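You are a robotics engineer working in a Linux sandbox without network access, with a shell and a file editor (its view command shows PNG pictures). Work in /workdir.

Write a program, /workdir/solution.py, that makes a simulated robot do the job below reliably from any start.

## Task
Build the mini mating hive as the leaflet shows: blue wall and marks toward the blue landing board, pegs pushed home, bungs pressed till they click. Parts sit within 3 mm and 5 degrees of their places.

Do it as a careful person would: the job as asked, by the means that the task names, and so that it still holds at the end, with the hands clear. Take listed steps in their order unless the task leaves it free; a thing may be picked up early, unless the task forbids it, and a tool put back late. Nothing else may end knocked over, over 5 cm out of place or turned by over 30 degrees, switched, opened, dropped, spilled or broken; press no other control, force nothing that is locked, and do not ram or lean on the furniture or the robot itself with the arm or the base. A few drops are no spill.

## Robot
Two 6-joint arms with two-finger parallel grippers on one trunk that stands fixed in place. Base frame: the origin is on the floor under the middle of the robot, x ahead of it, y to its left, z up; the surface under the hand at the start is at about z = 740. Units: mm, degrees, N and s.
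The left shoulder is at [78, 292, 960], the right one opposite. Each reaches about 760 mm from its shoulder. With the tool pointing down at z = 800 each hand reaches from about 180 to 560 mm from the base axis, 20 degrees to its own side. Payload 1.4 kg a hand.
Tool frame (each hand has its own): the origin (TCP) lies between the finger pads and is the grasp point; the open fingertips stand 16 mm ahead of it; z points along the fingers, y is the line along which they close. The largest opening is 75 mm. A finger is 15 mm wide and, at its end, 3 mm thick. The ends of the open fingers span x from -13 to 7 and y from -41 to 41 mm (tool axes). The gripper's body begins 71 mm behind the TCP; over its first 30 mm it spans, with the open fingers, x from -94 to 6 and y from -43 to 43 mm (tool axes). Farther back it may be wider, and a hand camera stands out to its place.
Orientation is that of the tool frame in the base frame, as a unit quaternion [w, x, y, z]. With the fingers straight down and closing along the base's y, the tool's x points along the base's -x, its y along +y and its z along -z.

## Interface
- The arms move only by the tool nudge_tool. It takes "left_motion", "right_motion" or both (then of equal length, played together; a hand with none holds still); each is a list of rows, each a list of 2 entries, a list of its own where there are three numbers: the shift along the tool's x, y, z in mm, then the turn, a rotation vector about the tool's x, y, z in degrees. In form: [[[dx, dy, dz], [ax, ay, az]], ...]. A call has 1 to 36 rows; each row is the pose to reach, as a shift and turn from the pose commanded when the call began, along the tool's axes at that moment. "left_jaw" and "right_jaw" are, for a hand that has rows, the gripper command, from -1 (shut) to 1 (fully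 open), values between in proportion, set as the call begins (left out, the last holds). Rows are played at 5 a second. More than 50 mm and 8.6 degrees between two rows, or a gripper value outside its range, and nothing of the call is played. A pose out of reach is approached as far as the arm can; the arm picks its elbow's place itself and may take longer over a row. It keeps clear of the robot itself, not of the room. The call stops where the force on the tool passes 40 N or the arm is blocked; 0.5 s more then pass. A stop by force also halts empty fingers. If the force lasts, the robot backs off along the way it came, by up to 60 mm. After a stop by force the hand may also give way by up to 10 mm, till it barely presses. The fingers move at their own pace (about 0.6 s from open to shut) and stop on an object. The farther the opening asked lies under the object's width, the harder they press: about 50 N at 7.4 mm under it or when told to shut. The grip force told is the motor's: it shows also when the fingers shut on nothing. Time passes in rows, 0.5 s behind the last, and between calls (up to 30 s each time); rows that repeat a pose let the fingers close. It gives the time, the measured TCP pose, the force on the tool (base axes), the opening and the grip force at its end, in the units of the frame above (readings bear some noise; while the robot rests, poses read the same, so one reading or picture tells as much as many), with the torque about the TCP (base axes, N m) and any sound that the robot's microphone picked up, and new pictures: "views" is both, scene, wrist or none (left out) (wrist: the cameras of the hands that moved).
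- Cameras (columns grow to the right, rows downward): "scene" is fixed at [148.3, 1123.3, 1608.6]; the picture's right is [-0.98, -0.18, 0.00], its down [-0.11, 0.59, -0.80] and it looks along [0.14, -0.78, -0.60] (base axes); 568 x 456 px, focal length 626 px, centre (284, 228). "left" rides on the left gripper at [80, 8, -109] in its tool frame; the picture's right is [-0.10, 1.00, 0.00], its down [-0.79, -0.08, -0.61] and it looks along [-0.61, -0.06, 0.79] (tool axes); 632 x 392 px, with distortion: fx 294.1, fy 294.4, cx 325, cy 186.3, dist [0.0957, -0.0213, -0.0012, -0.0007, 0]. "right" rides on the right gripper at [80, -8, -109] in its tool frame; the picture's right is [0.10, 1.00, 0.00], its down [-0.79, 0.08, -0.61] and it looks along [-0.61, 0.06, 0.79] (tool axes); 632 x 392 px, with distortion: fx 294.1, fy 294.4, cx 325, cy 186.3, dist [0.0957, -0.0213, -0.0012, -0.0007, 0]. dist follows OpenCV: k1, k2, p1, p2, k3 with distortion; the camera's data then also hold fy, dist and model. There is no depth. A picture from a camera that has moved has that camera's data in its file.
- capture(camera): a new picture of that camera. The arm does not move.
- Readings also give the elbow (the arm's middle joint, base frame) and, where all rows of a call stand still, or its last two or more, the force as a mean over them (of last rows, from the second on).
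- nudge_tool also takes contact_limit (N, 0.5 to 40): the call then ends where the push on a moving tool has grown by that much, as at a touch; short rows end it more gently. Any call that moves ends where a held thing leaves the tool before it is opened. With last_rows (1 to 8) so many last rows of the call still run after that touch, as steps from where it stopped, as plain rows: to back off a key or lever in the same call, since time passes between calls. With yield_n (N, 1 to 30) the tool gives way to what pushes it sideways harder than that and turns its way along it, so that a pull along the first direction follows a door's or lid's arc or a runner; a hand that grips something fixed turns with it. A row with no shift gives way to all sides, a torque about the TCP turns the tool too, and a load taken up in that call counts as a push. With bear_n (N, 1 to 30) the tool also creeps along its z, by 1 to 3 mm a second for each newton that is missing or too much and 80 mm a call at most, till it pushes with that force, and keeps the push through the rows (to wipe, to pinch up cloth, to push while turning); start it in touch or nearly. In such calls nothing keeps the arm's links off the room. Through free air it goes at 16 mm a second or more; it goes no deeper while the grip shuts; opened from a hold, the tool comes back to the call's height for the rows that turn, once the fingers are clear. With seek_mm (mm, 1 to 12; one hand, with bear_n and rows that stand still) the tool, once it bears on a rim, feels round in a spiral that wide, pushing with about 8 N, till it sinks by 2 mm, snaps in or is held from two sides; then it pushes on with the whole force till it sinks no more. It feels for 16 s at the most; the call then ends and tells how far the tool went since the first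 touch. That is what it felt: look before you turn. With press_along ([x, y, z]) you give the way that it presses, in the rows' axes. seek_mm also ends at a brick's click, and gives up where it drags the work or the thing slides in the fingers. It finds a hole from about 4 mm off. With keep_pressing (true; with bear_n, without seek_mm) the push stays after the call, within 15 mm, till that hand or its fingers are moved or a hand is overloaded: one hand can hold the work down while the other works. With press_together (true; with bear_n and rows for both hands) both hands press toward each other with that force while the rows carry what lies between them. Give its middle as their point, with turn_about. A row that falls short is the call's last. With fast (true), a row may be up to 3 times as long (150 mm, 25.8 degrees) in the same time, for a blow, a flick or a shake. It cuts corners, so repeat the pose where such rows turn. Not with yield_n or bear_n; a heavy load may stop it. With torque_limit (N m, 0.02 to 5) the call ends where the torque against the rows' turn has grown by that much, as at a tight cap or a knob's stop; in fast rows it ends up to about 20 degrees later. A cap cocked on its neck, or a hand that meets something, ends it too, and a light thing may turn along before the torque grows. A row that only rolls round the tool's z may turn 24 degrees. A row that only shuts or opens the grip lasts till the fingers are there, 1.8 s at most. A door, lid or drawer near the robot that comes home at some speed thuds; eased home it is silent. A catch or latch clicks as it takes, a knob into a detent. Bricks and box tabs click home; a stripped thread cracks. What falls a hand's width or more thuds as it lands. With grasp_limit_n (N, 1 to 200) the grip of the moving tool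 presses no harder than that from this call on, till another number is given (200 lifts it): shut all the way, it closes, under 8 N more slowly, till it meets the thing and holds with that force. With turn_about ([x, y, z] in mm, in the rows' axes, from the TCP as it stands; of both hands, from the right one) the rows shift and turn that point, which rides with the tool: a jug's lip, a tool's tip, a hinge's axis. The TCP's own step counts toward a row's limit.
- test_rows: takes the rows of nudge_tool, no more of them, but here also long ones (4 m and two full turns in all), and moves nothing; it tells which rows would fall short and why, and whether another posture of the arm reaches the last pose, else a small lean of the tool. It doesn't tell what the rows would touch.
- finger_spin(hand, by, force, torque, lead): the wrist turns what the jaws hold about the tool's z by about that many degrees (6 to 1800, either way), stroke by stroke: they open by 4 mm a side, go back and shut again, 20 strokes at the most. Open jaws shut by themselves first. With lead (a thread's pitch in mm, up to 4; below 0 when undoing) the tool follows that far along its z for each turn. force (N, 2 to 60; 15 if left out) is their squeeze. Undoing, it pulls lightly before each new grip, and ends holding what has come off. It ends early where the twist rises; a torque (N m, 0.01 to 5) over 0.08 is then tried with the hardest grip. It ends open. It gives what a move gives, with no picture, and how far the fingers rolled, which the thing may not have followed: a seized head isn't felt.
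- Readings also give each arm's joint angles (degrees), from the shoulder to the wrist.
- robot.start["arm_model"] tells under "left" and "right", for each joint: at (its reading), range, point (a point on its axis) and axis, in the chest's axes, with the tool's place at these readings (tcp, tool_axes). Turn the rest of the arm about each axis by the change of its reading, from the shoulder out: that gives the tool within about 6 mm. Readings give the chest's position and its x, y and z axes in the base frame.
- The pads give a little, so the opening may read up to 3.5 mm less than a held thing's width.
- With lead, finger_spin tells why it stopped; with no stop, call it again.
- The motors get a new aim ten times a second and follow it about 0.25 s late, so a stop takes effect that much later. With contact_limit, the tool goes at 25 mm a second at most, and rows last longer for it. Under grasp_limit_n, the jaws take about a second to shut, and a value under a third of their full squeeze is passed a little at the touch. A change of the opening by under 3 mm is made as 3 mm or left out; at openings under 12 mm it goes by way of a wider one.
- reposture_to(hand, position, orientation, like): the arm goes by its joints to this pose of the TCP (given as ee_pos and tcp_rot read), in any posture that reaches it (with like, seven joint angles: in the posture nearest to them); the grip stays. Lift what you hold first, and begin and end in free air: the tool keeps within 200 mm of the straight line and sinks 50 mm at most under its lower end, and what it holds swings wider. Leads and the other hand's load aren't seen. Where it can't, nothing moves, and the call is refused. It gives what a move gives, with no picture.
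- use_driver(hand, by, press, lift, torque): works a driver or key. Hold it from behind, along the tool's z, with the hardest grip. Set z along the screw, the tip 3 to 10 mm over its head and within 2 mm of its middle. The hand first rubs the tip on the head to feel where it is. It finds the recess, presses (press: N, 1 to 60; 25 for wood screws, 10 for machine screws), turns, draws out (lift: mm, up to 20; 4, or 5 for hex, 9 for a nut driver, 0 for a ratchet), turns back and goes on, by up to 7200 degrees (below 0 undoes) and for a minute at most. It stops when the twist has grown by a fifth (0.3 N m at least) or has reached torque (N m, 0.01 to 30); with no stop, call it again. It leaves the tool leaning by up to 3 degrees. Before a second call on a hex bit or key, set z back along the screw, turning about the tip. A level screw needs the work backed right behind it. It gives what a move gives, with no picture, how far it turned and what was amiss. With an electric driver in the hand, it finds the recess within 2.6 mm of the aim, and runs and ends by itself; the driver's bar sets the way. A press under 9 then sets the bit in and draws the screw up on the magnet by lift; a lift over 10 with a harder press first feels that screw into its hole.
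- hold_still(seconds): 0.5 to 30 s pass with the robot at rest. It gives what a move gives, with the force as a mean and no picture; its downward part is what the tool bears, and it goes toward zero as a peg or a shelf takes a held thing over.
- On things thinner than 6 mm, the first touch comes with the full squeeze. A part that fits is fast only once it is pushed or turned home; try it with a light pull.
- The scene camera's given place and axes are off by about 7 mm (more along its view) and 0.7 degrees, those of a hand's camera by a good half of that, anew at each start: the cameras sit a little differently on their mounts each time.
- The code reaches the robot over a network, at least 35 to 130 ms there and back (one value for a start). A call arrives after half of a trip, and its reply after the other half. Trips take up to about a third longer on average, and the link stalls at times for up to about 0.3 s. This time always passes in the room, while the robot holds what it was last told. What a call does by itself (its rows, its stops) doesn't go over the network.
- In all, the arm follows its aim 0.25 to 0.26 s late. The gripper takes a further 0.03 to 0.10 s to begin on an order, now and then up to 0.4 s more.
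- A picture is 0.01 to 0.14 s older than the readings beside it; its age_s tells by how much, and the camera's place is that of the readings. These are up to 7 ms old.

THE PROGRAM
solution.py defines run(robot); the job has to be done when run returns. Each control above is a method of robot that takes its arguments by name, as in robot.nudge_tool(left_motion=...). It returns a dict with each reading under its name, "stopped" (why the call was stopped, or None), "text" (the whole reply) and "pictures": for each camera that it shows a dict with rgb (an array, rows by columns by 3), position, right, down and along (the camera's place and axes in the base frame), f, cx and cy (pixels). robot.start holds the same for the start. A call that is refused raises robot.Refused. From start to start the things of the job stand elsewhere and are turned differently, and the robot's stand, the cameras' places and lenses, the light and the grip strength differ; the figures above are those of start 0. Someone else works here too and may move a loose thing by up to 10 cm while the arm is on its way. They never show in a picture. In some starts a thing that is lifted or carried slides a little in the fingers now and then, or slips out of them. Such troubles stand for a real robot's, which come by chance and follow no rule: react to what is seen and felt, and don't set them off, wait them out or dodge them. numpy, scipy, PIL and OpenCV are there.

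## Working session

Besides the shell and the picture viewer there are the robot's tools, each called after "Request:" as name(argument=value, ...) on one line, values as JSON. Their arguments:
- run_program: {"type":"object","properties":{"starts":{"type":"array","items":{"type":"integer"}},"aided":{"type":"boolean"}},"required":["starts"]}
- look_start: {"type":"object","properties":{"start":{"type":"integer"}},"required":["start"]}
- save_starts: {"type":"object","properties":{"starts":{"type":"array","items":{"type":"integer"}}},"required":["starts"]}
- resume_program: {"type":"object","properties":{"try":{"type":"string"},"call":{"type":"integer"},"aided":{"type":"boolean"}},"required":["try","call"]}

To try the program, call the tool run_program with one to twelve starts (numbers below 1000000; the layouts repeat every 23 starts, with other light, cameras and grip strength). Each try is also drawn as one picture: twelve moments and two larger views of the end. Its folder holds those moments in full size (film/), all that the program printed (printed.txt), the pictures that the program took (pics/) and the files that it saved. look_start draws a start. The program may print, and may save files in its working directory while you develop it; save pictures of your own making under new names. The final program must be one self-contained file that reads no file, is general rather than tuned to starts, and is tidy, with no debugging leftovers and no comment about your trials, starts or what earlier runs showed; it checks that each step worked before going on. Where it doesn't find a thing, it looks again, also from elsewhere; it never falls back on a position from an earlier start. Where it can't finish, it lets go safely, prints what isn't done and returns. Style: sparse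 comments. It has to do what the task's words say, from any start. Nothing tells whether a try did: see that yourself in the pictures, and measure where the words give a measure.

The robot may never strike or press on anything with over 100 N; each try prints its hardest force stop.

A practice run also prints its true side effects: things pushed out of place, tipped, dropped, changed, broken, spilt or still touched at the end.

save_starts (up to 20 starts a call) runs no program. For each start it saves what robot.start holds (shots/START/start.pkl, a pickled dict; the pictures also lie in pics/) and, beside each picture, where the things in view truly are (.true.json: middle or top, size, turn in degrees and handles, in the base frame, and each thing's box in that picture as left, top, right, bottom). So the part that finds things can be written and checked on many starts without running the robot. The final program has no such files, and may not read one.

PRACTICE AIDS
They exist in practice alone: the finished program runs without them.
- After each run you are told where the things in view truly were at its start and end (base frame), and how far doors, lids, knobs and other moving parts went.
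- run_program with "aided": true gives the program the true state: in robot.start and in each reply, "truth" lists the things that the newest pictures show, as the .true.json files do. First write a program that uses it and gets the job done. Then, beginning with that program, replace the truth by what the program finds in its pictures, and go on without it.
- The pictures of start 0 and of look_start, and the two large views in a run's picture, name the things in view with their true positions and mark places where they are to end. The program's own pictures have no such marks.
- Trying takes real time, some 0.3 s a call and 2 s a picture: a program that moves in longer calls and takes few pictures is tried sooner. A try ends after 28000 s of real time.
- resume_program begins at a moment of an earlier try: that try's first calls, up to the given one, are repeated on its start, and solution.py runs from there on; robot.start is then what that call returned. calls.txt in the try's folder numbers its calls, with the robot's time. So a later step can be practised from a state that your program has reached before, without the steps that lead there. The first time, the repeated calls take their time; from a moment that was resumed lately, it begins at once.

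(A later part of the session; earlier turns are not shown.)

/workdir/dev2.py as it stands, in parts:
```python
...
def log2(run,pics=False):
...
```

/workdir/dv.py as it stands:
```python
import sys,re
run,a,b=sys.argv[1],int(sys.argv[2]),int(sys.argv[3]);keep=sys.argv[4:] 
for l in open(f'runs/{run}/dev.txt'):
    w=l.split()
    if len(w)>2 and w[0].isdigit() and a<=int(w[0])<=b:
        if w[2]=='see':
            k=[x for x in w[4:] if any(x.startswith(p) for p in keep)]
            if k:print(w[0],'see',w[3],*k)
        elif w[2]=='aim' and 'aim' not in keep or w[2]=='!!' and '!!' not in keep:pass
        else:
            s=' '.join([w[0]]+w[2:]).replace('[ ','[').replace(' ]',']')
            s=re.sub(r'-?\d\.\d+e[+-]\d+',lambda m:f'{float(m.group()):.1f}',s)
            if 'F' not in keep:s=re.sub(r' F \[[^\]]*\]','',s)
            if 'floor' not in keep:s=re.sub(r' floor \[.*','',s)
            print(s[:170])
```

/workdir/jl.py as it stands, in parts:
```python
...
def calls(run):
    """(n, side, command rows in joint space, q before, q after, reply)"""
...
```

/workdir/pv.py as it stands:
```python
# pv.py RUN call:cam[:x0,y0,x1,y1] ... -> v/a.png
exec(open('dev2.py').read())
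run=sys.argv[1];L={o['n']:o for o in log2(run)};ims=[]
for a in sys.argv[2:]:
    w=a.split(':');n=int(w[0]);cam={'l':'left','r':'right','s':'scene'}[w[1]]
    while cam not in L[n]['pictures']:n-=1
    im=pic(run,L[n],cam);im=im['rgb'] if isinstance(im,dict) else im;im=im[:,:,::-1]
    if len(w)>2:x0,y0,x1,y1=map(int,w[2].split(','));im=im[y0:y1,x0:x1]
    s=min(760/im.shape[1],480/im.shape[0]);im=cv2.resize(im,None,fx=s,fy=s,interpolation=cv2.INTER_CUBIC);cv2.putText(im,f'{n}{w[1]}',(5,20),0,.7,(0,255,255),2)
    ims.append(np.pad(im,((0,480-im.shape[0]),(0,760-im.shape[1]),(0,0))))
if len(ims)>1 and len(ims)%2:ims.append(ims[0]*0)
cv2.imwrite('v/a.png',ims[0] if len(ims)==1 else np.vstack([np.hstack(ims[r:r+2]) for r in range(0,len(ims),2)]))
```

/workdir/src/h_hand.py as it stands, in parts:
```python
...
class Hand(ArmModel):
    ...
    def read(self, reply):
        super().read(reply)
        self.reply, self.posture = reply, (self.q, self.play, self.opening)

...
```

View /workdir/v/a.png

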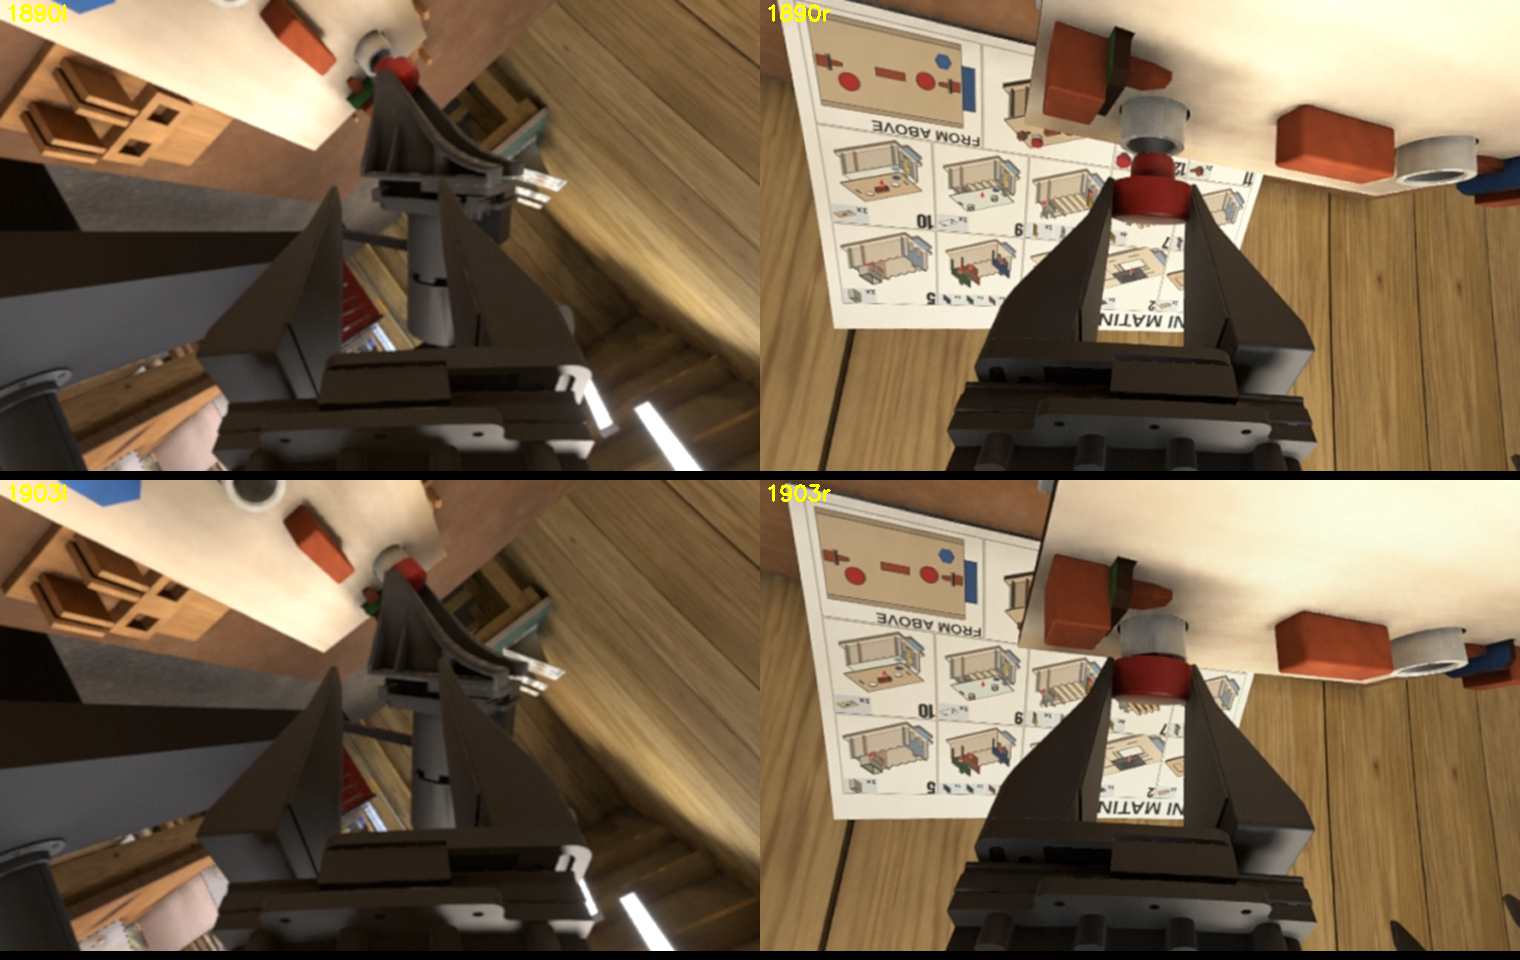

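```bash
cd /workdir && rm -f v/a.png; cat > /tmp/q.py <<'E'
exec(open('dev2.py').read())
L={o['n']:o for o in log2('022_start6')}
for a,b in ((1890,1899),(2020,2029)):
  for n in range(a,b):
    o=L[n];m=np.array(o['kw'].get('right_motion',[[[0,0,0],[0,0,0]]]))
    print(n,o['t'],len(m),m[-1].ravel().round(1),o['right_ee_pos'],o['right_wrist_force'],o['right_ft_torque'],o['stopped'])
print(L[1898]['text'][:900])
E
python3 /tmp/q.py;  python3 pv.py 022_start6 2012:l 2020:r 2033:l 2033:r
```

```text
1890 3735.9 1 [0 0 0 0 0 0] [480.0, 5.4, 920.5] [3.7, 3.1, -1.2] [-0.01, -0.08, -0.01] None
1891 3738.5 9 [29.8 -0.9 31.8  0.7  2.5 -0.4] [481.8, 5.6, 910.3] [-3.4, -1.5, 6.1] [-0.14, 0.1, -0.02] None
1892 3740.3 6 [ 6.5  6.   2.9 -0.5  0.  -0.5] [481.1, 8.0, 909.1] [-3.6, -2.4, 9.8] [-0.09, 0.13, 0.08] None
1893 3742.2 6 [ 1.  -6.3  3.7  0.5 -0.   0.5] [483.5, 6.8, 908.6] [-4.4, -0.4, 11.3] [-0.1, 0.15, 0.04] None
1894 3744.2 7 [16.4 -2.1 -3.1  1.6  4.4 -3.1] [480.8, 7.6, 905.4] [-6.0, -4.3, 7.4] [0.04, 0.0, -0.02] None
1895 3746.2 7 [34.7 -4.6  5.5  1.   6.2 -1.8] [479.2, 8.6, 902.7] [-4.4, -3.1, 10.8] [0.05, 0.04, 0.0] None
1896 3748.2 7 [32.6 -4.3  6.4  0.8  6.  -1.5] [477.4, 9.1, 899.7] [-5.4, -3.3, 15.4] [0.06, -0.02, 0.01] None
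1897 3750.3 7 [31.2 -3.5  6.7  0.9  6.1 -1.6] [476.4, 9.7, 895.1] [-3.6, -3.7, 17.9] [0.21, -0.18, 0.03] None
1898 3752.8 7 [29.9 -3.9  9.1  0.9  6.  -1.3] [480.5, 8.8, 900.9] [-1.2, -0.9, 5.6] [0.04, -0.04, 0.01] stopped in row 7 (right hand): the arm was blocked; the commanded pose is now the measured one
2020 4049.3 4 [13.7 -0.7  1.3  0.2  1.6  0.1] [491.8, 11.0, 923.9] [1.0, 0.9, -1.9] [-0.1, 0.0, 0.04] None
2021 4051.7 9 [44.6  0.5 20.9  0.8  4.8 -3.7] [490.8, 12.5, 909.5] [-0.8, -0.1, 5.7] [-0.06, 0.23, -0.03] None
2022 4053.4 5 [5.1 2.2 4.1 0.  0.  2.5] [491.1, 13.1, 908.8] [-2.1, -1.0, 8.0] [-0.15, 0.25, 0.09] None
2023 4055.0 5 [ 3.   4.7  2.1 -2.3  0.1 -2.5] [492.1, 14.5, 908.8] [-2.7, -2.3, 8.1] [-0.12, 0.22, -0.07] None
2024 4057.0 7 [22.3 -9.5 -2.9  1.6  5.5  1.5] [493.0, 12.3, 908.0] [-3.2, -1.6, 7.8] [-0.11, 0.05, 0.0] None
2025 4059.1 7 [33.4 -0.1  4.8 -0.   5.8 -0.2] [491.8, 12.6, 906.1] [-4.7, -3.1, 9.7] [-0.07, 0.03, 0.0] None
2026 4061.3 7 [33.2  0.2  5.5 -0.1  6.  -0.1] [490.9, 12.3, 903.5] [-2.1, -2.0, 14.0] [-0.12, 0.11, -0.03] None
2027 4063.3 7 [32.5  0.3  6.7 -0.1  6.  -0.1] [489.2, 12.2, 900.9] [-2.7, -2.0, 17.9] [-0.08, 0.09, 0.0] None
2028 4065.9 7 [31.6 -0.1  6.5  0.   6.  -0. ] [492.4, 12.6, 906.9] [-0.5, 0.0, 3.6] [-0.03, 0.0, -0.01] stopped in row 7 (right hand): the arm was blocked; the commanded pose is now the measured one
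t: 3752.8
left_ee_pos: [448.0, 132.2, 1026.1]
left_tcp_rot: [0.434, 0.782, 0.435, -0.101]
left_wrist_force: [0.3, 0.4, 0.1]
left_ft_torque: [0.01, 0.01, 0.02]
left_gripper_width: 42.5
left_gripper_force: 0.1
left_joint angles: [11.5, 4.6, 0.0, 101.5, 42.4, 44.9, -97.0]
left_elbow: [100.0, 292.2, 1223.0]
right_ee_pos: [480.5, 8.8, 900.9]
right_tcp_rot: [0.385, -0.144, 0.91, 0.054]
right_wrist_force: [-1.2, -0.9, 5.6]
right_ft_torque: [0.04, -0.04, 0.01]
right_gripper_width: 32.1
right_gripper_force: 50.8
right_joint angles: [40.3, 29.9, 0.0, 93.9, 12.8, 106.6, 15.7]
right_elbow: [175.9, -201.9, 1189.0]
right joints allow a turn about the tool's z of: [100.0, -130.0]
chest position: [-0.2, -0.1, 959.9]
chest axes: [[1.0, 0.0, 0.0002], [0.0, 1.0, 0.0001], [-0.0002, -0.0001, 1.0]]
stops so far: 2, the hardest at 40 N
stopped in row 7 (right hand): the arm was blocked; the commanded pose is n
```

View /workdir/v/a.png

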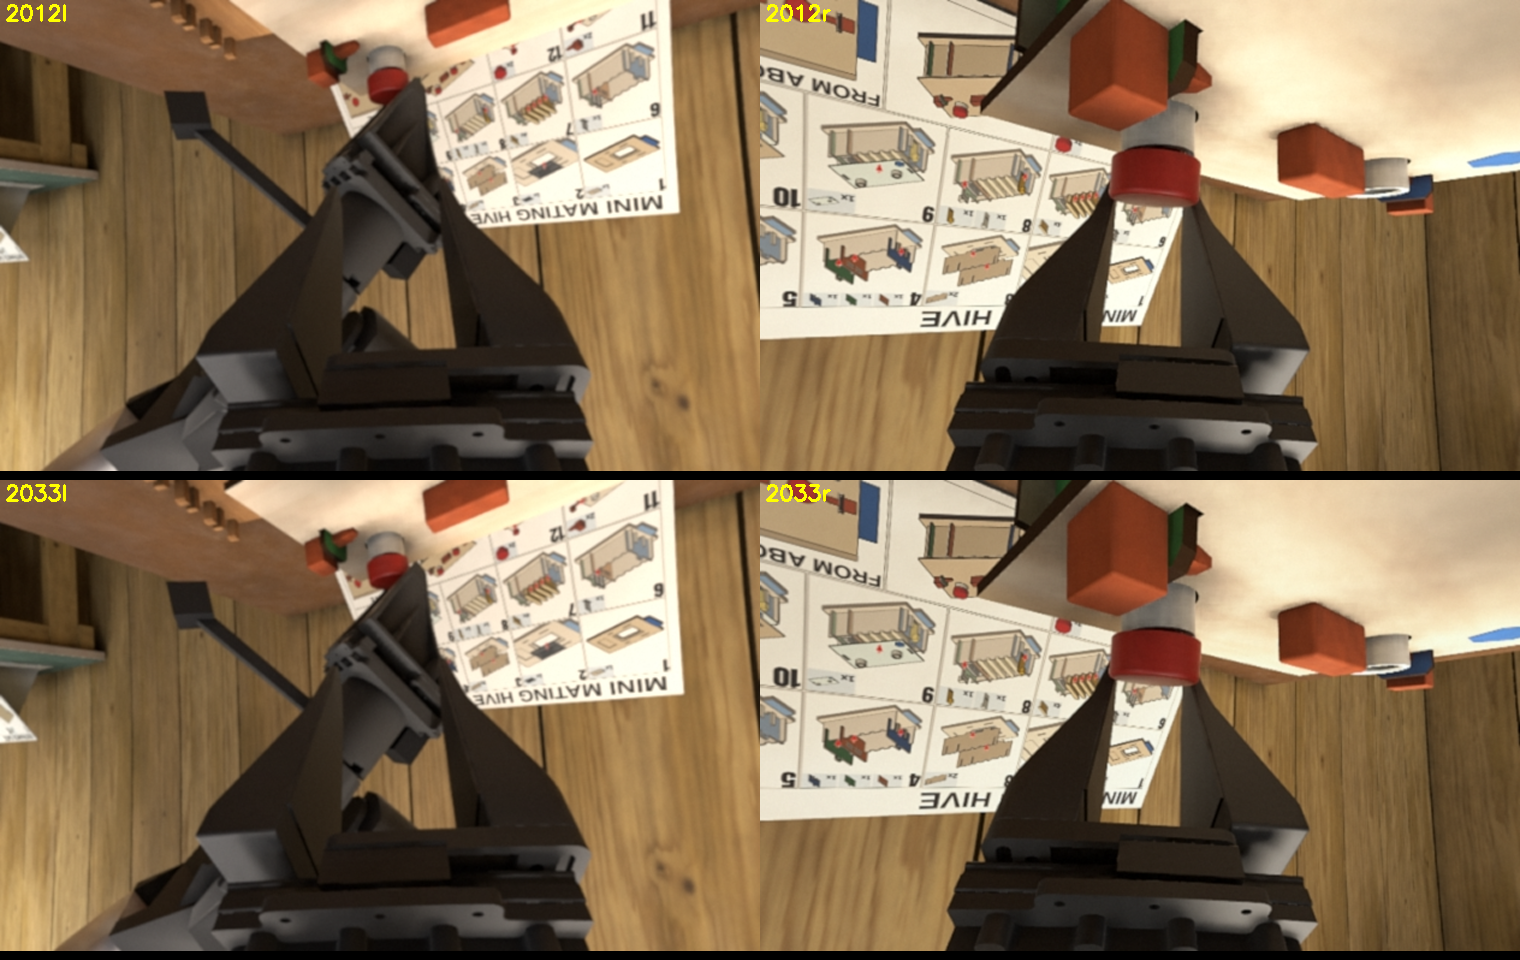

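```bash
cd /workdir && python3 dv.py 022_start6 120 235 lon flo '!!' | cut -c1-150
```

```text
120 see rl flo:95/572 lon3:82/62 lon4:89/71
120 deviation [1.3 0.5] [0.8 0.9 -0.7 0.3 -0.3 0.2]
120 DONE screen
120 CHECKPOINT 1 cpu 69 rss 290
120 pick long wall left seat 1.2 lean 0 w 5.0 [-34. 0. 101. 0. 180. 0.]
122 see l flo:93/104 lon3:59/212 lon4:26/140
124 see l flo:97/36 lon3:73/141 lon4:11/118
125 at grasp [-0.1 0.1 0.5 -0.1 0.1 -0.]
126 width 4.3 5.0 50.9
128 see l flo:100/81 lon3:46/184 lon4:58/175
128 in hand [-33.5 -0.5 100.4 0.2 -179.8 -0.4]
128 move long wall left seat 0.1
129 q left [28. 56. 48. 73. 88. -60.]
131 see rl flo:94/255 lon3:71/421 lon4:88/82
131 in hand [-33.5 -0.4 100. 0.3 -179.9 -0.2]
133 see rl flo:8/421 lon3:35/367 lon4:90/79
133 in hand [-33. -0.6 100.2 0.3 -179.7 -0.4]
137 search long wall 0.76 True [528. 58. 758.] [-2. -2. -90.]
137 line 18.5 [13. 24.6 15.7] [0.2 -2.9 -0.2]
146 see rl flo:17/533 lon3:65/457 lon4:100/9
146 in hand [-34.4 -2.3 100.5 -0.3 179.4 0.9]
146 line 15.5 [5.6 14.4 14.1] [-1.2 -1.4 -0.4]
155 see rl flo:11/562 lon3:56/489 lon4:100/13
155 in hand [-33.8 -2.4 100.5 -0.2 179.7 0.8]
155 line 17.4 [12.3 25. 15.2] [0.6 -2.3 -0.1]
164 land 3.4 [7.1 16.4 2.1] [-1.2 -1.3 -0.9]
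165 ENTER long wall 14 try 0 ok 9.2 [5.4 12.8 8.1] [1.7 -1. -0.4]
166 lowered 0.6 [5.4 13.1 -0.3] [2.5 -0.8 -0.4]
170 see rl flo:12/420 lon3:20/494
170 TROUBLE Mislaid('the long wall is not where it was thought to be')
170 find long wall
181 see rllr flo:34/1215 lon4:74/565
181 search long wall 0.46 True [508. 68. 741.] [-3. 4. -89.]
181 find long wall
190 see rlll flo:39/963 lon4:75/354
190 search long wall 0.7 True [514. 68. 741.] [-0. 0. -89.]
190 pick long wall left seat 1.0 lean 0 w 5.0 [-10. 0. 101. 0. 165. 0.]
192 see l flo:21/308 lon3:85/119
194 see l flo:21/313 lon3:68/133
195 at grasp [3.3 -2.1 6.7 0.7 0.2 -0.1]
196 at grasp [2.9 -3.3 0.6 0.7 0.5 -0.3]
197 at grasp [-1.6 3.6 -2. -0.8 -0.3 0.1]
199 see l flo:20/315 lon3:64/165
200 at grasp [1.4 -0.1 0.8 0.3 -0. -0.1]
201 width 4.3 5.0 50.9
203 see l flo:24/330 lon3:73/185
203 in hand [14.1 0.2 99.2 0.1 -165.1 0.2]
203 move long wall left seat 0.1
204 q left [26. 52. 55. 64. 75. -62.]
206 see rl flo:28/374 lon3:70/417 lon4:82/99
206 in hand [13.2 0.2 99.9 0.2 -165.4 0.2]
208 see rl flo:30/358 lon3:72/389 lon4:88/104
208 in hand [13.5 0.0 100.0 0.2 -165.4 0.1]
208 line 18.9 [-0.4 -2.4 18.6] [-4.2 0.2 -0.1]
217 see rl flo:25/246 lon3:67/326 lon4:84/83
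217 in hand [13.3 0.0 99.9 0.2 -165.4 0.1]
217 line 16.4 [-2. -6.1 15.9] [-4.5 0.3 -0.3]
219 see rl flo:26/261 lon3:70/315 lon4:85/79
219 in hand [13.1 -0.0 100.1 0.2 -165.5 0.1]
219 line 22.2 [1.9 1.5 21.6] [-3.2 -0.4 -0.]
220 land 18.3 [2.1 1.9 17.8] [-3.3 -0.4 -0.]
221 land 13.5 [0. -3.1 13.3] [-4.2 -0. -0.]
222 sweep [0. 1.] 0.6 13.7 [-0.1 -2.6 13.5] [-4.2 0. -0.]
223 sweep [0. 1.] 1.1 13.7 [-0.1 -0.3 13.4] [-3.8 0.1 -0.]
224 sweep [0. 1.] 1.1 13.7 [-0.2 -0.1 13.4] [-3.7 0.1 -0.]
225 sweep [0. 1.] 1.6 13.9 [-0.3 1.6 13.6] [-3.5 0.2 -0.]
226 sweep [0. 1.] 1.6 13.6 [-0.2 1.8 13.3] [-3.4 0.1 -0.]
227 sweep [0. 1.] 2.1 12.0 [0.2 14.3 11.6] [-1.3 0.3 0.1]
228 ENTER long wall 14 try 0 no 11.9 [1.4 12.2 11.4] [1.8 -0.5 0.1]
231 see rl flo:28/245 lon3:70/335 lon4:85/78
231 in hand [13.2 -0.1 100.1 0.3 -165.4 0.0]
231 line 22.4 [-0.6 -2.1 22.] [-4. -0.2 -0.2]
```

```bash
cd /workdir && rm -f v/a.png; cat jl.py | head -30; python3 jl.py 022_start6 128 140; python3 pv.py 022_start6 131:r 133:r 131:l 133:l
```

```text
exec(open('dev2.py').read())
def calls(run):
    """(n, side, command rows in joint space, q before, q after, reply)"""
    L=log2(run);q={};C={};out=[]
    for o in L:
        if 'left_ee_pos' not in o or 'left_joint angles' not in o:continue
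        for name,side in(('left',1),('right',-1)):
            qq=np.delete(o[name+'_joint angles'],2);r=o['kw'].get(name+'_motion')
            if o['call']=='start':C[name]=forward(side,qq);C[name]=pose(o[name+'_ee_pos'],quaternion_matrix(o[name+'_tcp_rot']))
            if o['call']=='reposture_to' and o['kw']['hand']==name:C[name]=pose(o['kw']['position'],quaternion_matrix(o['kw']['orientation']))
            if r and o['call']=='nudge_tool':
                Ts=np.array([C[name]]+[C[name]@twist(np.r_[a,b]) for a,b in r]);C[name]=Ts[-1];out.append((o['n'],side,inverse(side,Ts),q[name],qq,o))
            q[name]=qq
    return out
if __name__=='__main__':
    for n,side,c,q0,q1,o in calls(sys.argv[1]):
        if int(sys.argv[2])<=n<=int(sys.argv[3]):print(n,side,len(c)-1,'q',q1.round(0),'cmd-q',(c[-1]-q1).round(1),'moved',(q1-q0).round(1),'last',(c[-2]-c[-1]).round(1)[:2])
128 1 1 q [ -7.  58.  38.  82.  88. -86.] cmd-q [ 0.1  1.6 -1.4  1.  -0.1 -0. ] moved [0.  0.1 0.  0.  0.  0. ] last [0. 0.]
129 1 20 q [ 28.  56.  48.  72.  88. -60.] cmd-q [-0.3  1.9 -0.9 -0.1  0.7 -0.8] moved [34.7 -1.7 10.  -9.1 -0.6 25.1] last [0. 0.]
130 -1 19 q [ 30.   7. 121.  -0.  76.  31.] cmd-q [ 0.4 -1.4  0.7 -0.9  0.6  0.9] moved [ 14.2 -28.5  47.5 -61.7  34.8 114.2] last [0. 0.]
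131 1 1 q [ 28.  56.  48.  72.  88. -60.] cmd-q [-0.3  1.9 -1.  -0.1  0.7 -0.8] moved [0. 0. 0. 0. 0. 0.] last [0. 0.]
131 -1 1 q [ 30.   7. 121.  -0.  76.  31.] cmd-q [ 0.4 -1.4  0.7 -0.8  0.6  0.8] moved [ 0.   0.   0.  -0.1  0.   0.1] last [0. 0.]
132 1 6 q [ 27.  65.  29.  79.  86. -62.] cmd-q [-0.3  2.9 -2.2  7.3 -0.6 -0.5] moved [ -0.9   9.5 -18.5   6.3  -2.1  -1.1] last [0. 0.]
133 1 1 q [ 27.  66.  30.  79.  86. -62.] cmd-q [-0.3  2.2 -2.7  7.1 -0.5 -0.5] moved [ 0.   0.7  0.5  0.2 -0.1  0. ] last [0. 0.]
133 -1 1 q [ 30.   7. 121.  -0.  76.  31.] cmd-q [ 0.4 -1.4  0.6 -0.8  0.5  0.8] moved [0. 0. 0. 0. 0. 0.] last [0. 0.]
134 -1 5 q [ 26.  12. 116.   2.  73.  28.] cmd-q [-0.3  1.2 -1.6  1.2 -0.8 -0.7] moved [-3.9  4.7 -4.8  1.7 -3.  -2.7] last [0. 0.]
135 -1 1 q [ 26.  12. 116.   2.  73.  28.] cmd-q [-0.3  1.2 -1.6  1.1 -0.7 -0.7] moved [ 0.   0.   0.   0.1 -0.1  0. ] last [0. 0.]
136 -1 11 q [ 30.  26. 137. -54.  73.  -7.] cmd-q [ 0.3  1.   0.7 -0.7 -0.7 -0.8] moved [  4.7  13.7  20.6 -56.   -0.4 -35.8] last [0. 0.]
137 -1 1 q [ 30.  26. 137. -54.  73.  -8.] cmd-q [ 0.3  1.   0.6 -0.7 -0.7 -0.7] moved [ 0.   0.   0.1  0.   0.  -0.1] last [0. 0.]
138 1 4 q [ 27.  65.  31.  80.  86. -62.] cmd-q [ 0.5 -1.9 -0.5  4.3  0.8  0.1] moved [ 0.6 -1.2  1.2  1.4  0.7  0. ] last [0. 0.]
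139 1 4 q [ 27.  66.  31.  80.  86. -61.] cmd-q [ 0.   1.6 -1.9  5.1 -0.5  0.9] moved [-0.2  0.5 -0.3 -0.8 -0.6  0.1] last [0. 0.]
140 1 4 q [ 27.  65.  30.  80.  86. -61.] cmd-q [-0.1 -0.4 -1.3  5.1  0.7  0.6] moved [ 0.1 -0.2 -0.5  0.   0.5  0.2] last [0. 0.]
```

View /workdir/v/a.png

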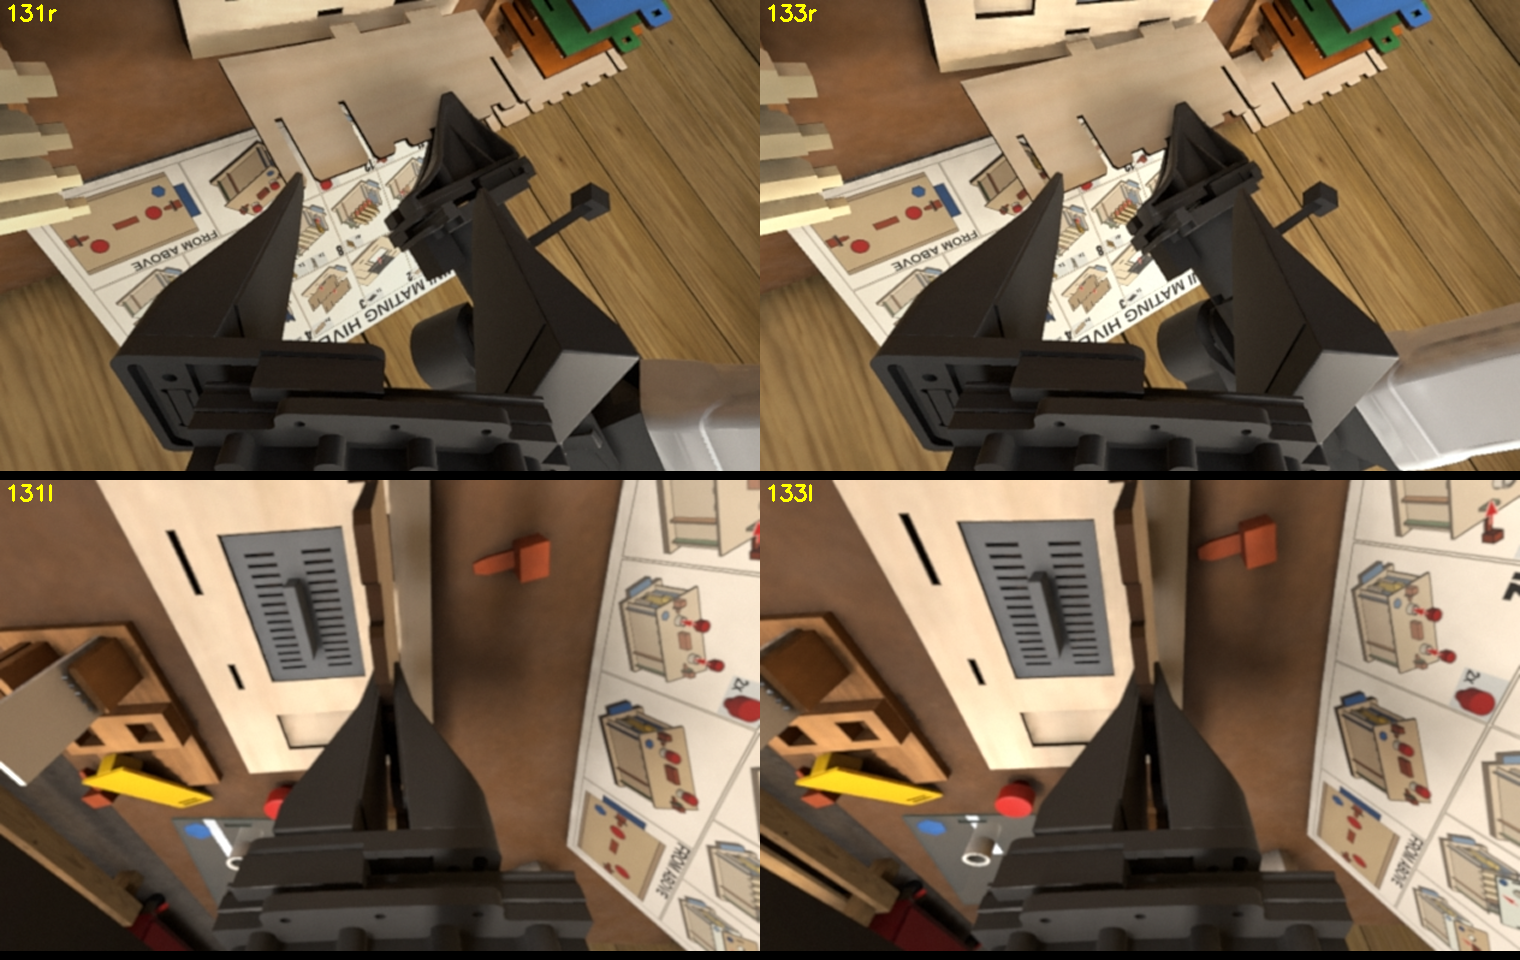

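```bash
cd /workdir && cat > /tmp/q.py <<'E'
exec(open('jl.py').read().split("if __name__")[0])
for n,side,c,q0,q1,o in calls('022_start6'):
    if side==1 and (128<=n<=166 or 204<=n<=230) and len(c)>2:print(n,q1.round(1),(c[-1]-q1).round(1),o['left_wrist_force'],o['left_ft_torque'])
    if n==132:print(c.round(1))
E
python3 /tmp/q.py
```

```text
129 [ 27.8  55.9  47.8  72.5  87.8 -60.4] [-0.3  1.9 -0.9 -0.1  0.7 -0.8] [-1.5, 0.5, 0.6] [-0.02, 0.1, 0.07]
132 [ 26.9  65.4  29.4  78.8  85.7 -61.5] [-0.3  2.9 -2.2  7.3 -0.6 -0.5] [-10.8, 4.9, -1.3] [-0.3, -0.6, -0.04]
[[ 27.5  57.8  46.9  72.4  88.5 -61.2]
 [ 27.3  57.2  46.7  73.6  86.8 -61.1]
 [ 27.2  58.4  44.6  76.3  86.4 -61.3]
 [ 26.9  61.8  38.8  80.8  85.7 -61.7]
 [ 26.7  66.   31.3  85.2  85.2 -62. ]
 [ 26.6  68.3  27.2  86.1  85.1 -62. ]
 [ 26.6  68.3  27.2  86.1  85.1 -62. ]]
138 [ 27.4  65.   30.9  80.4  86.3 -61.5] [ 0.5 -1.9 -0.5  4.3  0.8  0.1] [7.0, -2.4, -1.2] [-0.17, -0.2, -0.01]
139 [ 27.2  65.5  30.6  79.6  85.7 -61.4] [ 0.   1.6 -1.9  5.1 -0.5  0.9] [-4.1, 1.6, -1.4] [-0.09, -0.3, -0.04]
140 [ 27.3  65.3  30.1  79.6  86.2 -61.2] [-0.1 -0.4 -1.3  5.1  0.7  0.6] [-1.2, -0.1, -2.7] [-0.17, -0.3, -0.08]
141 [ 27.2  65.   30.1  79.3  86.  -61.6] [ 0.  -0.1 -1.3  5.5  0.  -0.5] [-4.7, 3.1, -3.0] [-0.13, -0.32, 0.02]
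142 [ 27.2  66.1  29.1  78.6  86.  -61.3] [ 0.   0.8 -0.3  6.2  0.   0.6] [-7.8, 4.3, -2.5] [-0.18, -0.44, -0.04]
143 [ 27.2  63.2  33.1  80.3  86.1 -61.8] [ 0.  -0.2 -2.6  4.6 -0.1 -0.4] [-2.6, 0.3, -2.4] [-0.12, -0.19, 0.0]
144 [ 27.2  65.4  31.2  79.5  86.1 -61.5] [ 0.   1.8 -2.4  5.4 -0.   1. ] [-8.4, 5.2, -2.4] [-0.14, -0.29, -0.08]
145 [ 27.2  65.9  30.6  80.3  86.5 -61.4] [ 0.   1.3 -1.7  4.6 -0.4  0.8] [7.0, -4.1, 4.5] [0.04, -0.15, -0.03]
147 [ 27.2  66.7  28.   78.3  86.1 -61.1] [ 0.   1.3 -0.9  7.4 -0.9  0.6] [-7.6, 4.0, -2.2] [-0.14, -0.51, -0.04]
148 [ 27.2  64.6  31.4  80.4  86.2 -61.6] [ 0.  -0.8 -2.5  5.6 -0.  -0.7] [5.3, -3.1, -1.5] [-0.15, -0.24, 0.04]
149 [ 27.2  65.7  30.5  79.3  86.2 -61.2] [ 0.   2.3 -3.3  6.6 -0.   0.6] [-8.3, 4.3, -1.6] [-0.17, -0.34, -0.05]
150 [ 27.2  66.3  29.1  78.8  86.2 -61.8] [ 0.   1.6 -1.9  7.2 -0.  -0.3] [-7.4, 3.4, -1.2] [-0.21, -0.43, 0.05]
151 [ 27.2  66.1  30.   80.1  86.5 -61.5] [ 0.  -0.3 -2.7  6.  -0.3  0.8] [8.0, -4.3, -0.6] [-0.06, -0.24, -0.08]
152 [ 27.2  66.2  29.4  78.8  86.1 -61.1] [ 0.   1.8 -2.1  7.2 -0.8  0.5] [-7.9, 5.0, -2.8] [-0.14, -0.41, -0.05]
153 [ 27.3  65.9  30.4  80.2  86.3 -61.9] [-0.1 -0.1 -3.1  5.9 -0.1 -0.3] [8.2, -4.4, -0.5] [-0.05, -0.2, 0.04]
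154 [ 27.2  66.3  29.5  78.9  86.3 -61.1] [ 0.   1.8 -2.2  7.2 -0.1  0.5] [-9.1, 4.2, -3.0] [-0.21, -0.39, -0.04]
156 [ 27.2  66.1  29.2  78.8  85.7 -61.5] [ 0.  -0.3 -1.4  6.9 -0.6 -0.7] [-5.1, 1.6, -4.1] [-0.14, -0.42, 0.06]
157 [ 27.2  64.6  30.2  80.   86.1 -61.5] [ 0.  -0.9 -2.4  5.8  0.7 -0.8] [3.4, -2.0, -1.7] [-0.16, -0.2, 0.06]
158 [ 27.2  65.9  30.1  79.   85.9 -61.6] [ 0.   1.7 -2.3  6.8  0.1 -0.6] [-8.3, 3.9, -2.8] [-0.15, -0.36, 0.04]
159 [ 27.2  67.   27.9  79.3  86.  -61.5] [ 0.   0.7 -0.1  6.5 -0.1  0. ] [5.4, -3.7, 3.1] [-0.02, -0.28, 0.01]
160 [ 27.2  64.7  31.1  79.8  86.  -61.7] [ 0.  -0.9 -1.7  6.1 -0.1 -0.6] [-4.6, 0.7, -3.2] [-0.15, -0.34, 0.06]
161 [ 27.3  66.2  29.5  78.8  86.1 -61.1] [-0.1  1.6 -1.7  7.1 -0.1  0.4] [-8.0, 5.0, -2.5] [-0.19, -0.37, -0.04]
162 [ 27.2  65.9  30.6  80.3  86.4 -62.6] [ 0.  -0.1 -2.7  5.7 -0.3  0.3] [8.4, -5.7, -0.1] [-0.05, -0.21, 0.02]
163 [ 27.2  65.9  31.   80.1  86.3 -62. ] [ 0.   2.  -3.1  5.9 -1.1  1.4] [1.9, 0.0, 0.1] [0.03, -0.22, -0.08]
164 [ 27.3  66.5  32.3  78.2  86.4 -62.1] [-0.1 -0.5 -1.4  2.1 -0.   0. ] [7.8, -4.4, -0.3] [0.09, 0.0, 0.0]
165 [ 28.3  57.8  47.6  69.1  88.2 -60.7] [ 0.5 -2.2  1.2  0.5  0.8  1.2] [10.4, -5.1, -0.2] [-0.03, 0.0, -0.1]
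166 [ 28.6  56.9  51.3  65.8  88.8 -60.4] [ 0.3 -1.6  0.   1.6  0.2  1. ] [8.7, -4.0, -0.2] [0.01, 0.0, -0.09]
204 [ 26.6  52.1  55.   63.6  74.7 -62.1] [ 0.4  0.1  0.7 -1.2  0.5 -0.5] [1.1, 0.5, 0.0] [-0.02, 0.04, 0.01]
207 [ 25.3  59.7  40.9  73.5  72.8 -62.8] [-0.4  0.8 -0.3  0.9 -1.1 -0.6] [-1.0, 0.8, -0.4] [0.04, -0.06, 0.05]
209 [ 25.5  59.4  41.1  72.8  72.8 -62.7] [ 0.  -2.9  1.5 -1.7 -0.1  0.8] [8.1, -3.0, -0.3] [0.04, 0.05, -0.03]
210 [ 25.5  59.   41.5  72.2  72.8 -62.8] [ 0.1 -2.6  1.  -1.1 -0.1  0.1] [9.0, -4.4, 0.2] [0.05, 0.09, 0.05]
211 [ 25.5  58.9  42.1  71.8  72.8 -62.8] [ 0.1 -2.5  0.5 -0.7 -0.1  0.1] [9.1, -4.8, 0.5] [0.03, 0.05, -0.03]
212 [ 25.4  59.   43.2  71.9  72.8 -62.8] [ 0.1 -0.7 -0.6  1.4 -0.1  0.1] [5.2, -1.7, -0.5] [-0.02, -0.03, 0.01]
213 [ 25.4  58.7  41.9  72.9  72.8 -62.8] [ 0.1 -0.4 -0.7  0.4 -0.1  0.9] [-0.4, -0.4, -1.8] [0.04, -0.03, -0.04]
214 [ 25.5  58.8  42.1  71.9  72.8 -62.7] [ 0.1 -0.8  0.5 -0.7 -0.2  0.8] [5.9, -1.7, 1.1] [0.03, 0.03, -0.08]
215 [ 25.5  58.6  42.2  71.8  72.8 -62.4] [ 0.1 -0.5 -0.6  0.3 -0.2  1. ] [-5.3, 1.6, -2.8] [-0.01, -0.1, -0.06]
216 [ 25.4  58.7  43.2  72.6  72.8 -63. ] [ 0.2 -0.8 -0.6  0.5 -0.2 -0.4] [-2.2, 0.9, -2.6] [0.02, 0.0, 0.03]
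218 [ 25.4  58.6  42.2  72.   72.8 -62.6] [ 0.2 -0.5 -1.1 -0.8 -0.2  0.8] [-2.4, 0.6, -1.8] [0.03, 0.02, -0.01]
220 [ 25.5  59.1  42.1  71.9  72.8 -62.7] [ 0.   0.2 -0.4  0.4 -0.2  0.2] [-3.3, 0.8, -1.8] [0.0, -0.04, -0.02]
221 [ 25.4  59.3  43.   71.9  72.7 -62.7] [ 0.1  1.5 -0.9  0.1 -0.1  0.1] [-5.7, 3.7, -0.3] [0.0, -0.02, -0.02]
222 [ 25.4  59.5  42.5  72.   73.  -62.7] [ 0.   1.4  0.4 -2.5  1.3 -0.1] [-1.7, -0.3, 4.3] [-0.07, 0.17, -0.04]
223 [ 25.3  59.6  42.4  71.7  73.2 -62.7] [ 0.1  1.4 -0.1 -2.8  1.5 -0.4] [-2.5, 0.7, 2.8] [0.0, 0.17, -0.01]
224 [ 25.3  59.6  42.4  71.7  73.2 -62.7] [ 0.1  1.5 -0.2 -3.1  1.8 -0.3] [-2.4, 1.3, 4.0] [0.03, 0.24, 0.0]
225 [ 25.4  59.7  42.2  71.6  73.4 -62.7] [-0.1  1.3 -0.2 -3.9  2.  -0.5] [2.2, -0.8, 5.4] [-0.04, 0.29, -0.02]
226 [ 25.3  59.5  42.6  71.3  73.4 -62.7] [-0.   1.6 -0.8 -3.6  2.1 -0.5] [-7.0, 2.0, 3.5] [-0.09, 0.25, -0.03]
227 [ 25.3  59.7  42.5  69.3  74.5 -62.7] [-0.1  1.2 -0.4 -2.8  1.4 -0.7] [0.8, -1.4, 2.0] [0.01, 0.2, 0.01]
228 [ 26.3  52.   56.6  59.6  75.2 -62. ] [ 0.6 -1.9  0.5  0.3  0.3  0.9] [9.0, -3.7, 0.5] [0.04, 0.01, -0.06]
229 [ 26.   51.8  56.2  60.3  75.2 -62.1] [ 0.1 -2.2 -1.4  0.8 -0.3  0.2] [-1.6, 1.2, -1.9] [0.01, -0.09, 0.02]
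230 [ 25.1  58.8  42.   73.1  72.5 -63. ] [-0.2  1.8 -2.   1.3 -0.8 -0.3] [-8.6, 3.8, -2.5] [0.03, -0.06, 0.04]
```

```bash
cd /workdir && rm -f v/a.png; python3 pv.py 022_start6 135:r 137:r 146:r 155:l
```

```text
(no output)
```

View /workdir/v/a.png

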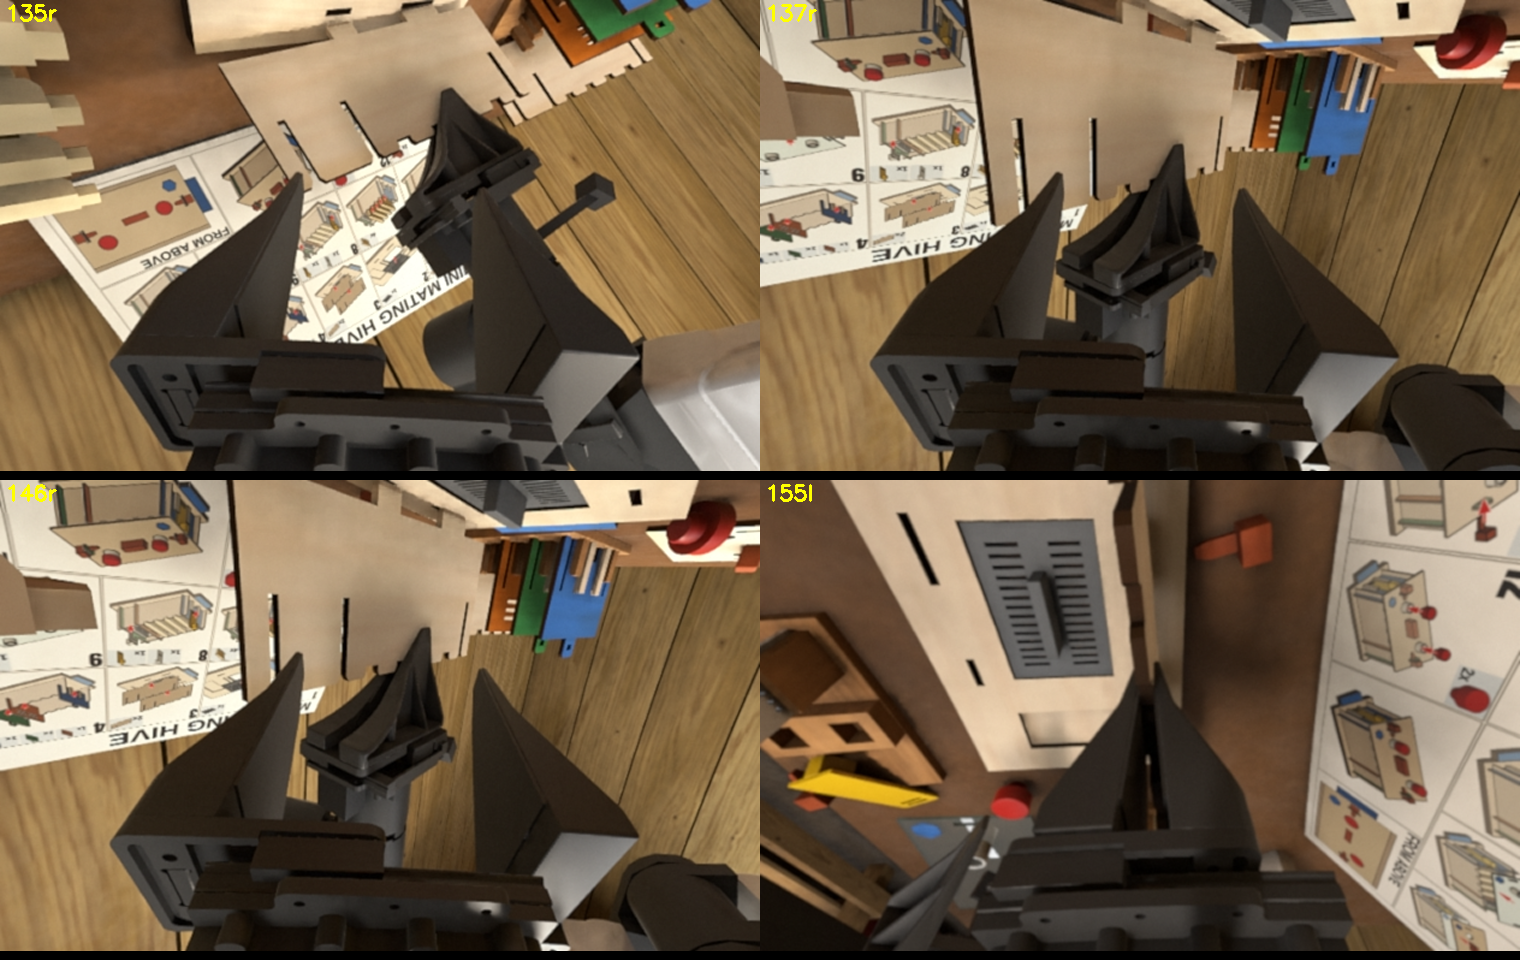

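```bash
cd /workdir && python3 dv.py 022_start9 42 82 bun '!!' | cut -c1-150; python3 dv.py 022_start9 150 166 lon '!!' | cut -c1-150; python3 dv.py 022_start3 163 178 lon '!!' | cut -c1-150; cat /tmp/r1.txt /tmp/r2.txt
```

```text
42 search wall rack 0.76 False [370. 330. 740.] [0. 0. -88.]
42 search frame rack 0.76 False [538. -193. 740.] [0. 0. 97.]
42 search lid 0.93 False [245. 336. 740.] [0. 0. -88.]
42 search cover 0.91 False [257. -261. 740.] [-0. -0. -93.]
42 search cup 0.71 False [578. -338. 740.] [0. 0. 20.]
42 search ladder 0.83 False [378. -466. 740.] [0. 0. 29.]
42 search screen 0.95 False [227. 129. 740.] [0. 0. -68.]
42 search small rack 0.79 False [229. 17. 740.] [0. 0. -89.]
42 search yellow slide 0.73 False [265. 25. 753.] [57. 58. 75.]
42 search white slide 0.88 False [563. 228. 742.] [76. -15. -19.]
42 search bung 0.9 False [390. 39. 755.] [-171. -55. -4.]
42 search bung 0.8 False [411. -46. 762.] [2. -2. -34.]
42 search peg 0.77 False [257. -92. 749.] [-1. 2. -88.]
42 search peg 0.86 False [207. -92. 750.] [-1. 1. -88.]
42 see llllllllllrrrrrrrrrr bun16:93/319 bun17:87/234
42 CHECKPOINT 0 cpu 59 rss 292
42 aside bung
42 pick bung left lay 8.2 lean 0 w 33.0 [-0. -4. 18. -127. 127. 0.]
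44 see l bun16:93/45 bun17:70/54
46 see l bun16:90/29 bun17:63/63
47 at grasp [-1.3 0.2 0.7 -0.2 0.1 -0.1]
48 width 32.0 33.0 59.3
50 see l bun16:96/46 bun17:78/72
50 in hand [-1.8 0.2 15.6 126.8 -126.9 -0.5]
50 move bung left lay 7.7
51 q left [-35. 34. 106. 38. 91. 67.]
52 see l bun17:79/72
52 in hand [-2.1 0.2 16. 126.8 -126.9 -0.2]
53 lowered 1.6 [-1.3 -1.6 1.6] [-0.1 0.1 -0.2]
54 lowered 1.6 [0.4 -0.5 1.6] [-0.2 -0.2 -0.]
55 pressed 4 1.5 [0.4 -0.4 1.5] [-0.1 -0.2 -0.1]
59 see l bun17:96/56
59 deviation [404.7 0.4] [-383.8 -25.1 -126.1 -0.3 -0.3 106.2]
59 aside bung
59 pick bung right lay 25.2 lean 0 w 18.0 [0. 0. -20. -0. -0. -108.]
61 see r bun16:78/74
63 see r bun16:84/56
64 at grasp [1. 0.1 -0.8 0. -0.3 -0.2]
65 width 18.0 18.0 59.1
67 see r bun16:86/80
67 in hand [0.1 -0.2 18.4 -0.1 -0.7 108.0]
67 move bung right lay 24.3
68 q right [-17. 55. 67. 54. 91. -88.]
69 see r bun16:63/81
69 in hand [0.4 -0.3 17.8 -0.8 -1.3 108.]
70 lowered 4.7 [-3. 0.4 4.6] [-0.2 0.3 -0.1]
71 lowered 4.8 [-2. -0.5 4.7] [-0.4 0.2 -0.1]
72 pressed 4 4.3 [-1. -0.6 4.2] [-0.3 0.1 -0.]
73 pressed 8 3.5 [-1.5 -0.1 3.4] [-0.2 0.2 -0.]
73 TROUBLE Trouble('the bung is stuck')
74 move bung right lay 24.3
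75 q right [-17. 63. 52. 62. 92. -60.]
76 see r bun16:71/82
76 in hand [0.4 -0.3 17.5 -1. -1.5 108.]
77 lowered 4.2 [0.5 -0. 4.2] [0. -0.1 -0.2]
78 lowered 3.8 [0.4 -0.4 3.8] [-0. -0. 0.]
79 pressed 4 3.7 [-0.8 -0.2 3.7] [-0. 0.1 0.]
80 pressed 8 2.8 [-0.9 -0.7 2.8] [0. 0.1 0.]
80 TROUBLE Trouble('the bung is stuck')
81 move bung right lay 24.3
82 q right [-28. 60. 58. 58. 89. 67.]
150 ENTER screen 5 try 0 ok 0.3 [-0.3 1.8 0.2] [0.2 0. -0.]
154 deviation [0.7 0.3] [0.2 0.2 -0.7 -0.2 -0.2 -0.1]
154 DONE screen
154 CHECKPOINT 1 cpu 85 rss 299
154 pick long wall left seat 0.7 lean 0 w 5.0 [-17. 0. 101. 0. 180. 0.]
156 see l lon3:70/234 lon4:72/151
158 see l lon3:69/175 lon4:68/112
159 at grasp [0.6 -1. 0.2 0.3 0. -0.]
160 width 4.2 5.0 59.0
162 see l lon3:42/190 lon4:62/185
162 in hand [-17.6 0. 100.7 -0. 180. -0.]
162 search long wall 0.41 True [468. 336. 794.] [-0. 0. -87.]
163 TROUBLE Mislaid('the long wall is not where it was thought to be')
164 find long wall
165 see rl lon3:84/58 lon4:79/62
165 deviation [1.1 0.2] [-0.5 0.7 -0.6 0.2 0.1 179.9]
165 DONE screen
165 CHECKPOINT 1 cpu 103 rss 295
165 pick long wall left seat 0.6 lean 0 w 5.0 [-0. 0. 101. 0. 180. 0.]
167 see l lon3:64/187 lon4:69/150
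169 see l lon3:67/136 lon4:67/112
170 at grasp [0.1 0.1 -0.9 -0.1 -0.1 0.2]
171 width 4.4 5.0 53.3
173 see l lon3:38/189 lon4:63/175
173 in hand [-0.1 0.0 101.6 -0.0 -179.9 -0.0]
173 search long wall 0.38 True [505. 353. 793.] [0. 0. -80.]
174 TROUBLE Mislaid('the long wall is not where it was thought to be')
175 find long wall
175 TROUBLE Trouble('no free way for the left arm')
176 find long wall
diverged at 779
022_start0 274 778
seated 11 failed ['ladder', 'yellow slide', 'white slide'] cpu 295
022_start14 273 904
seated 18 failed ['bung', 'bung'] cpu 259
022_start6 618 2083
seated 0 failed ['screen', 'long wall'] cpu 352
022_start2 213 841
```

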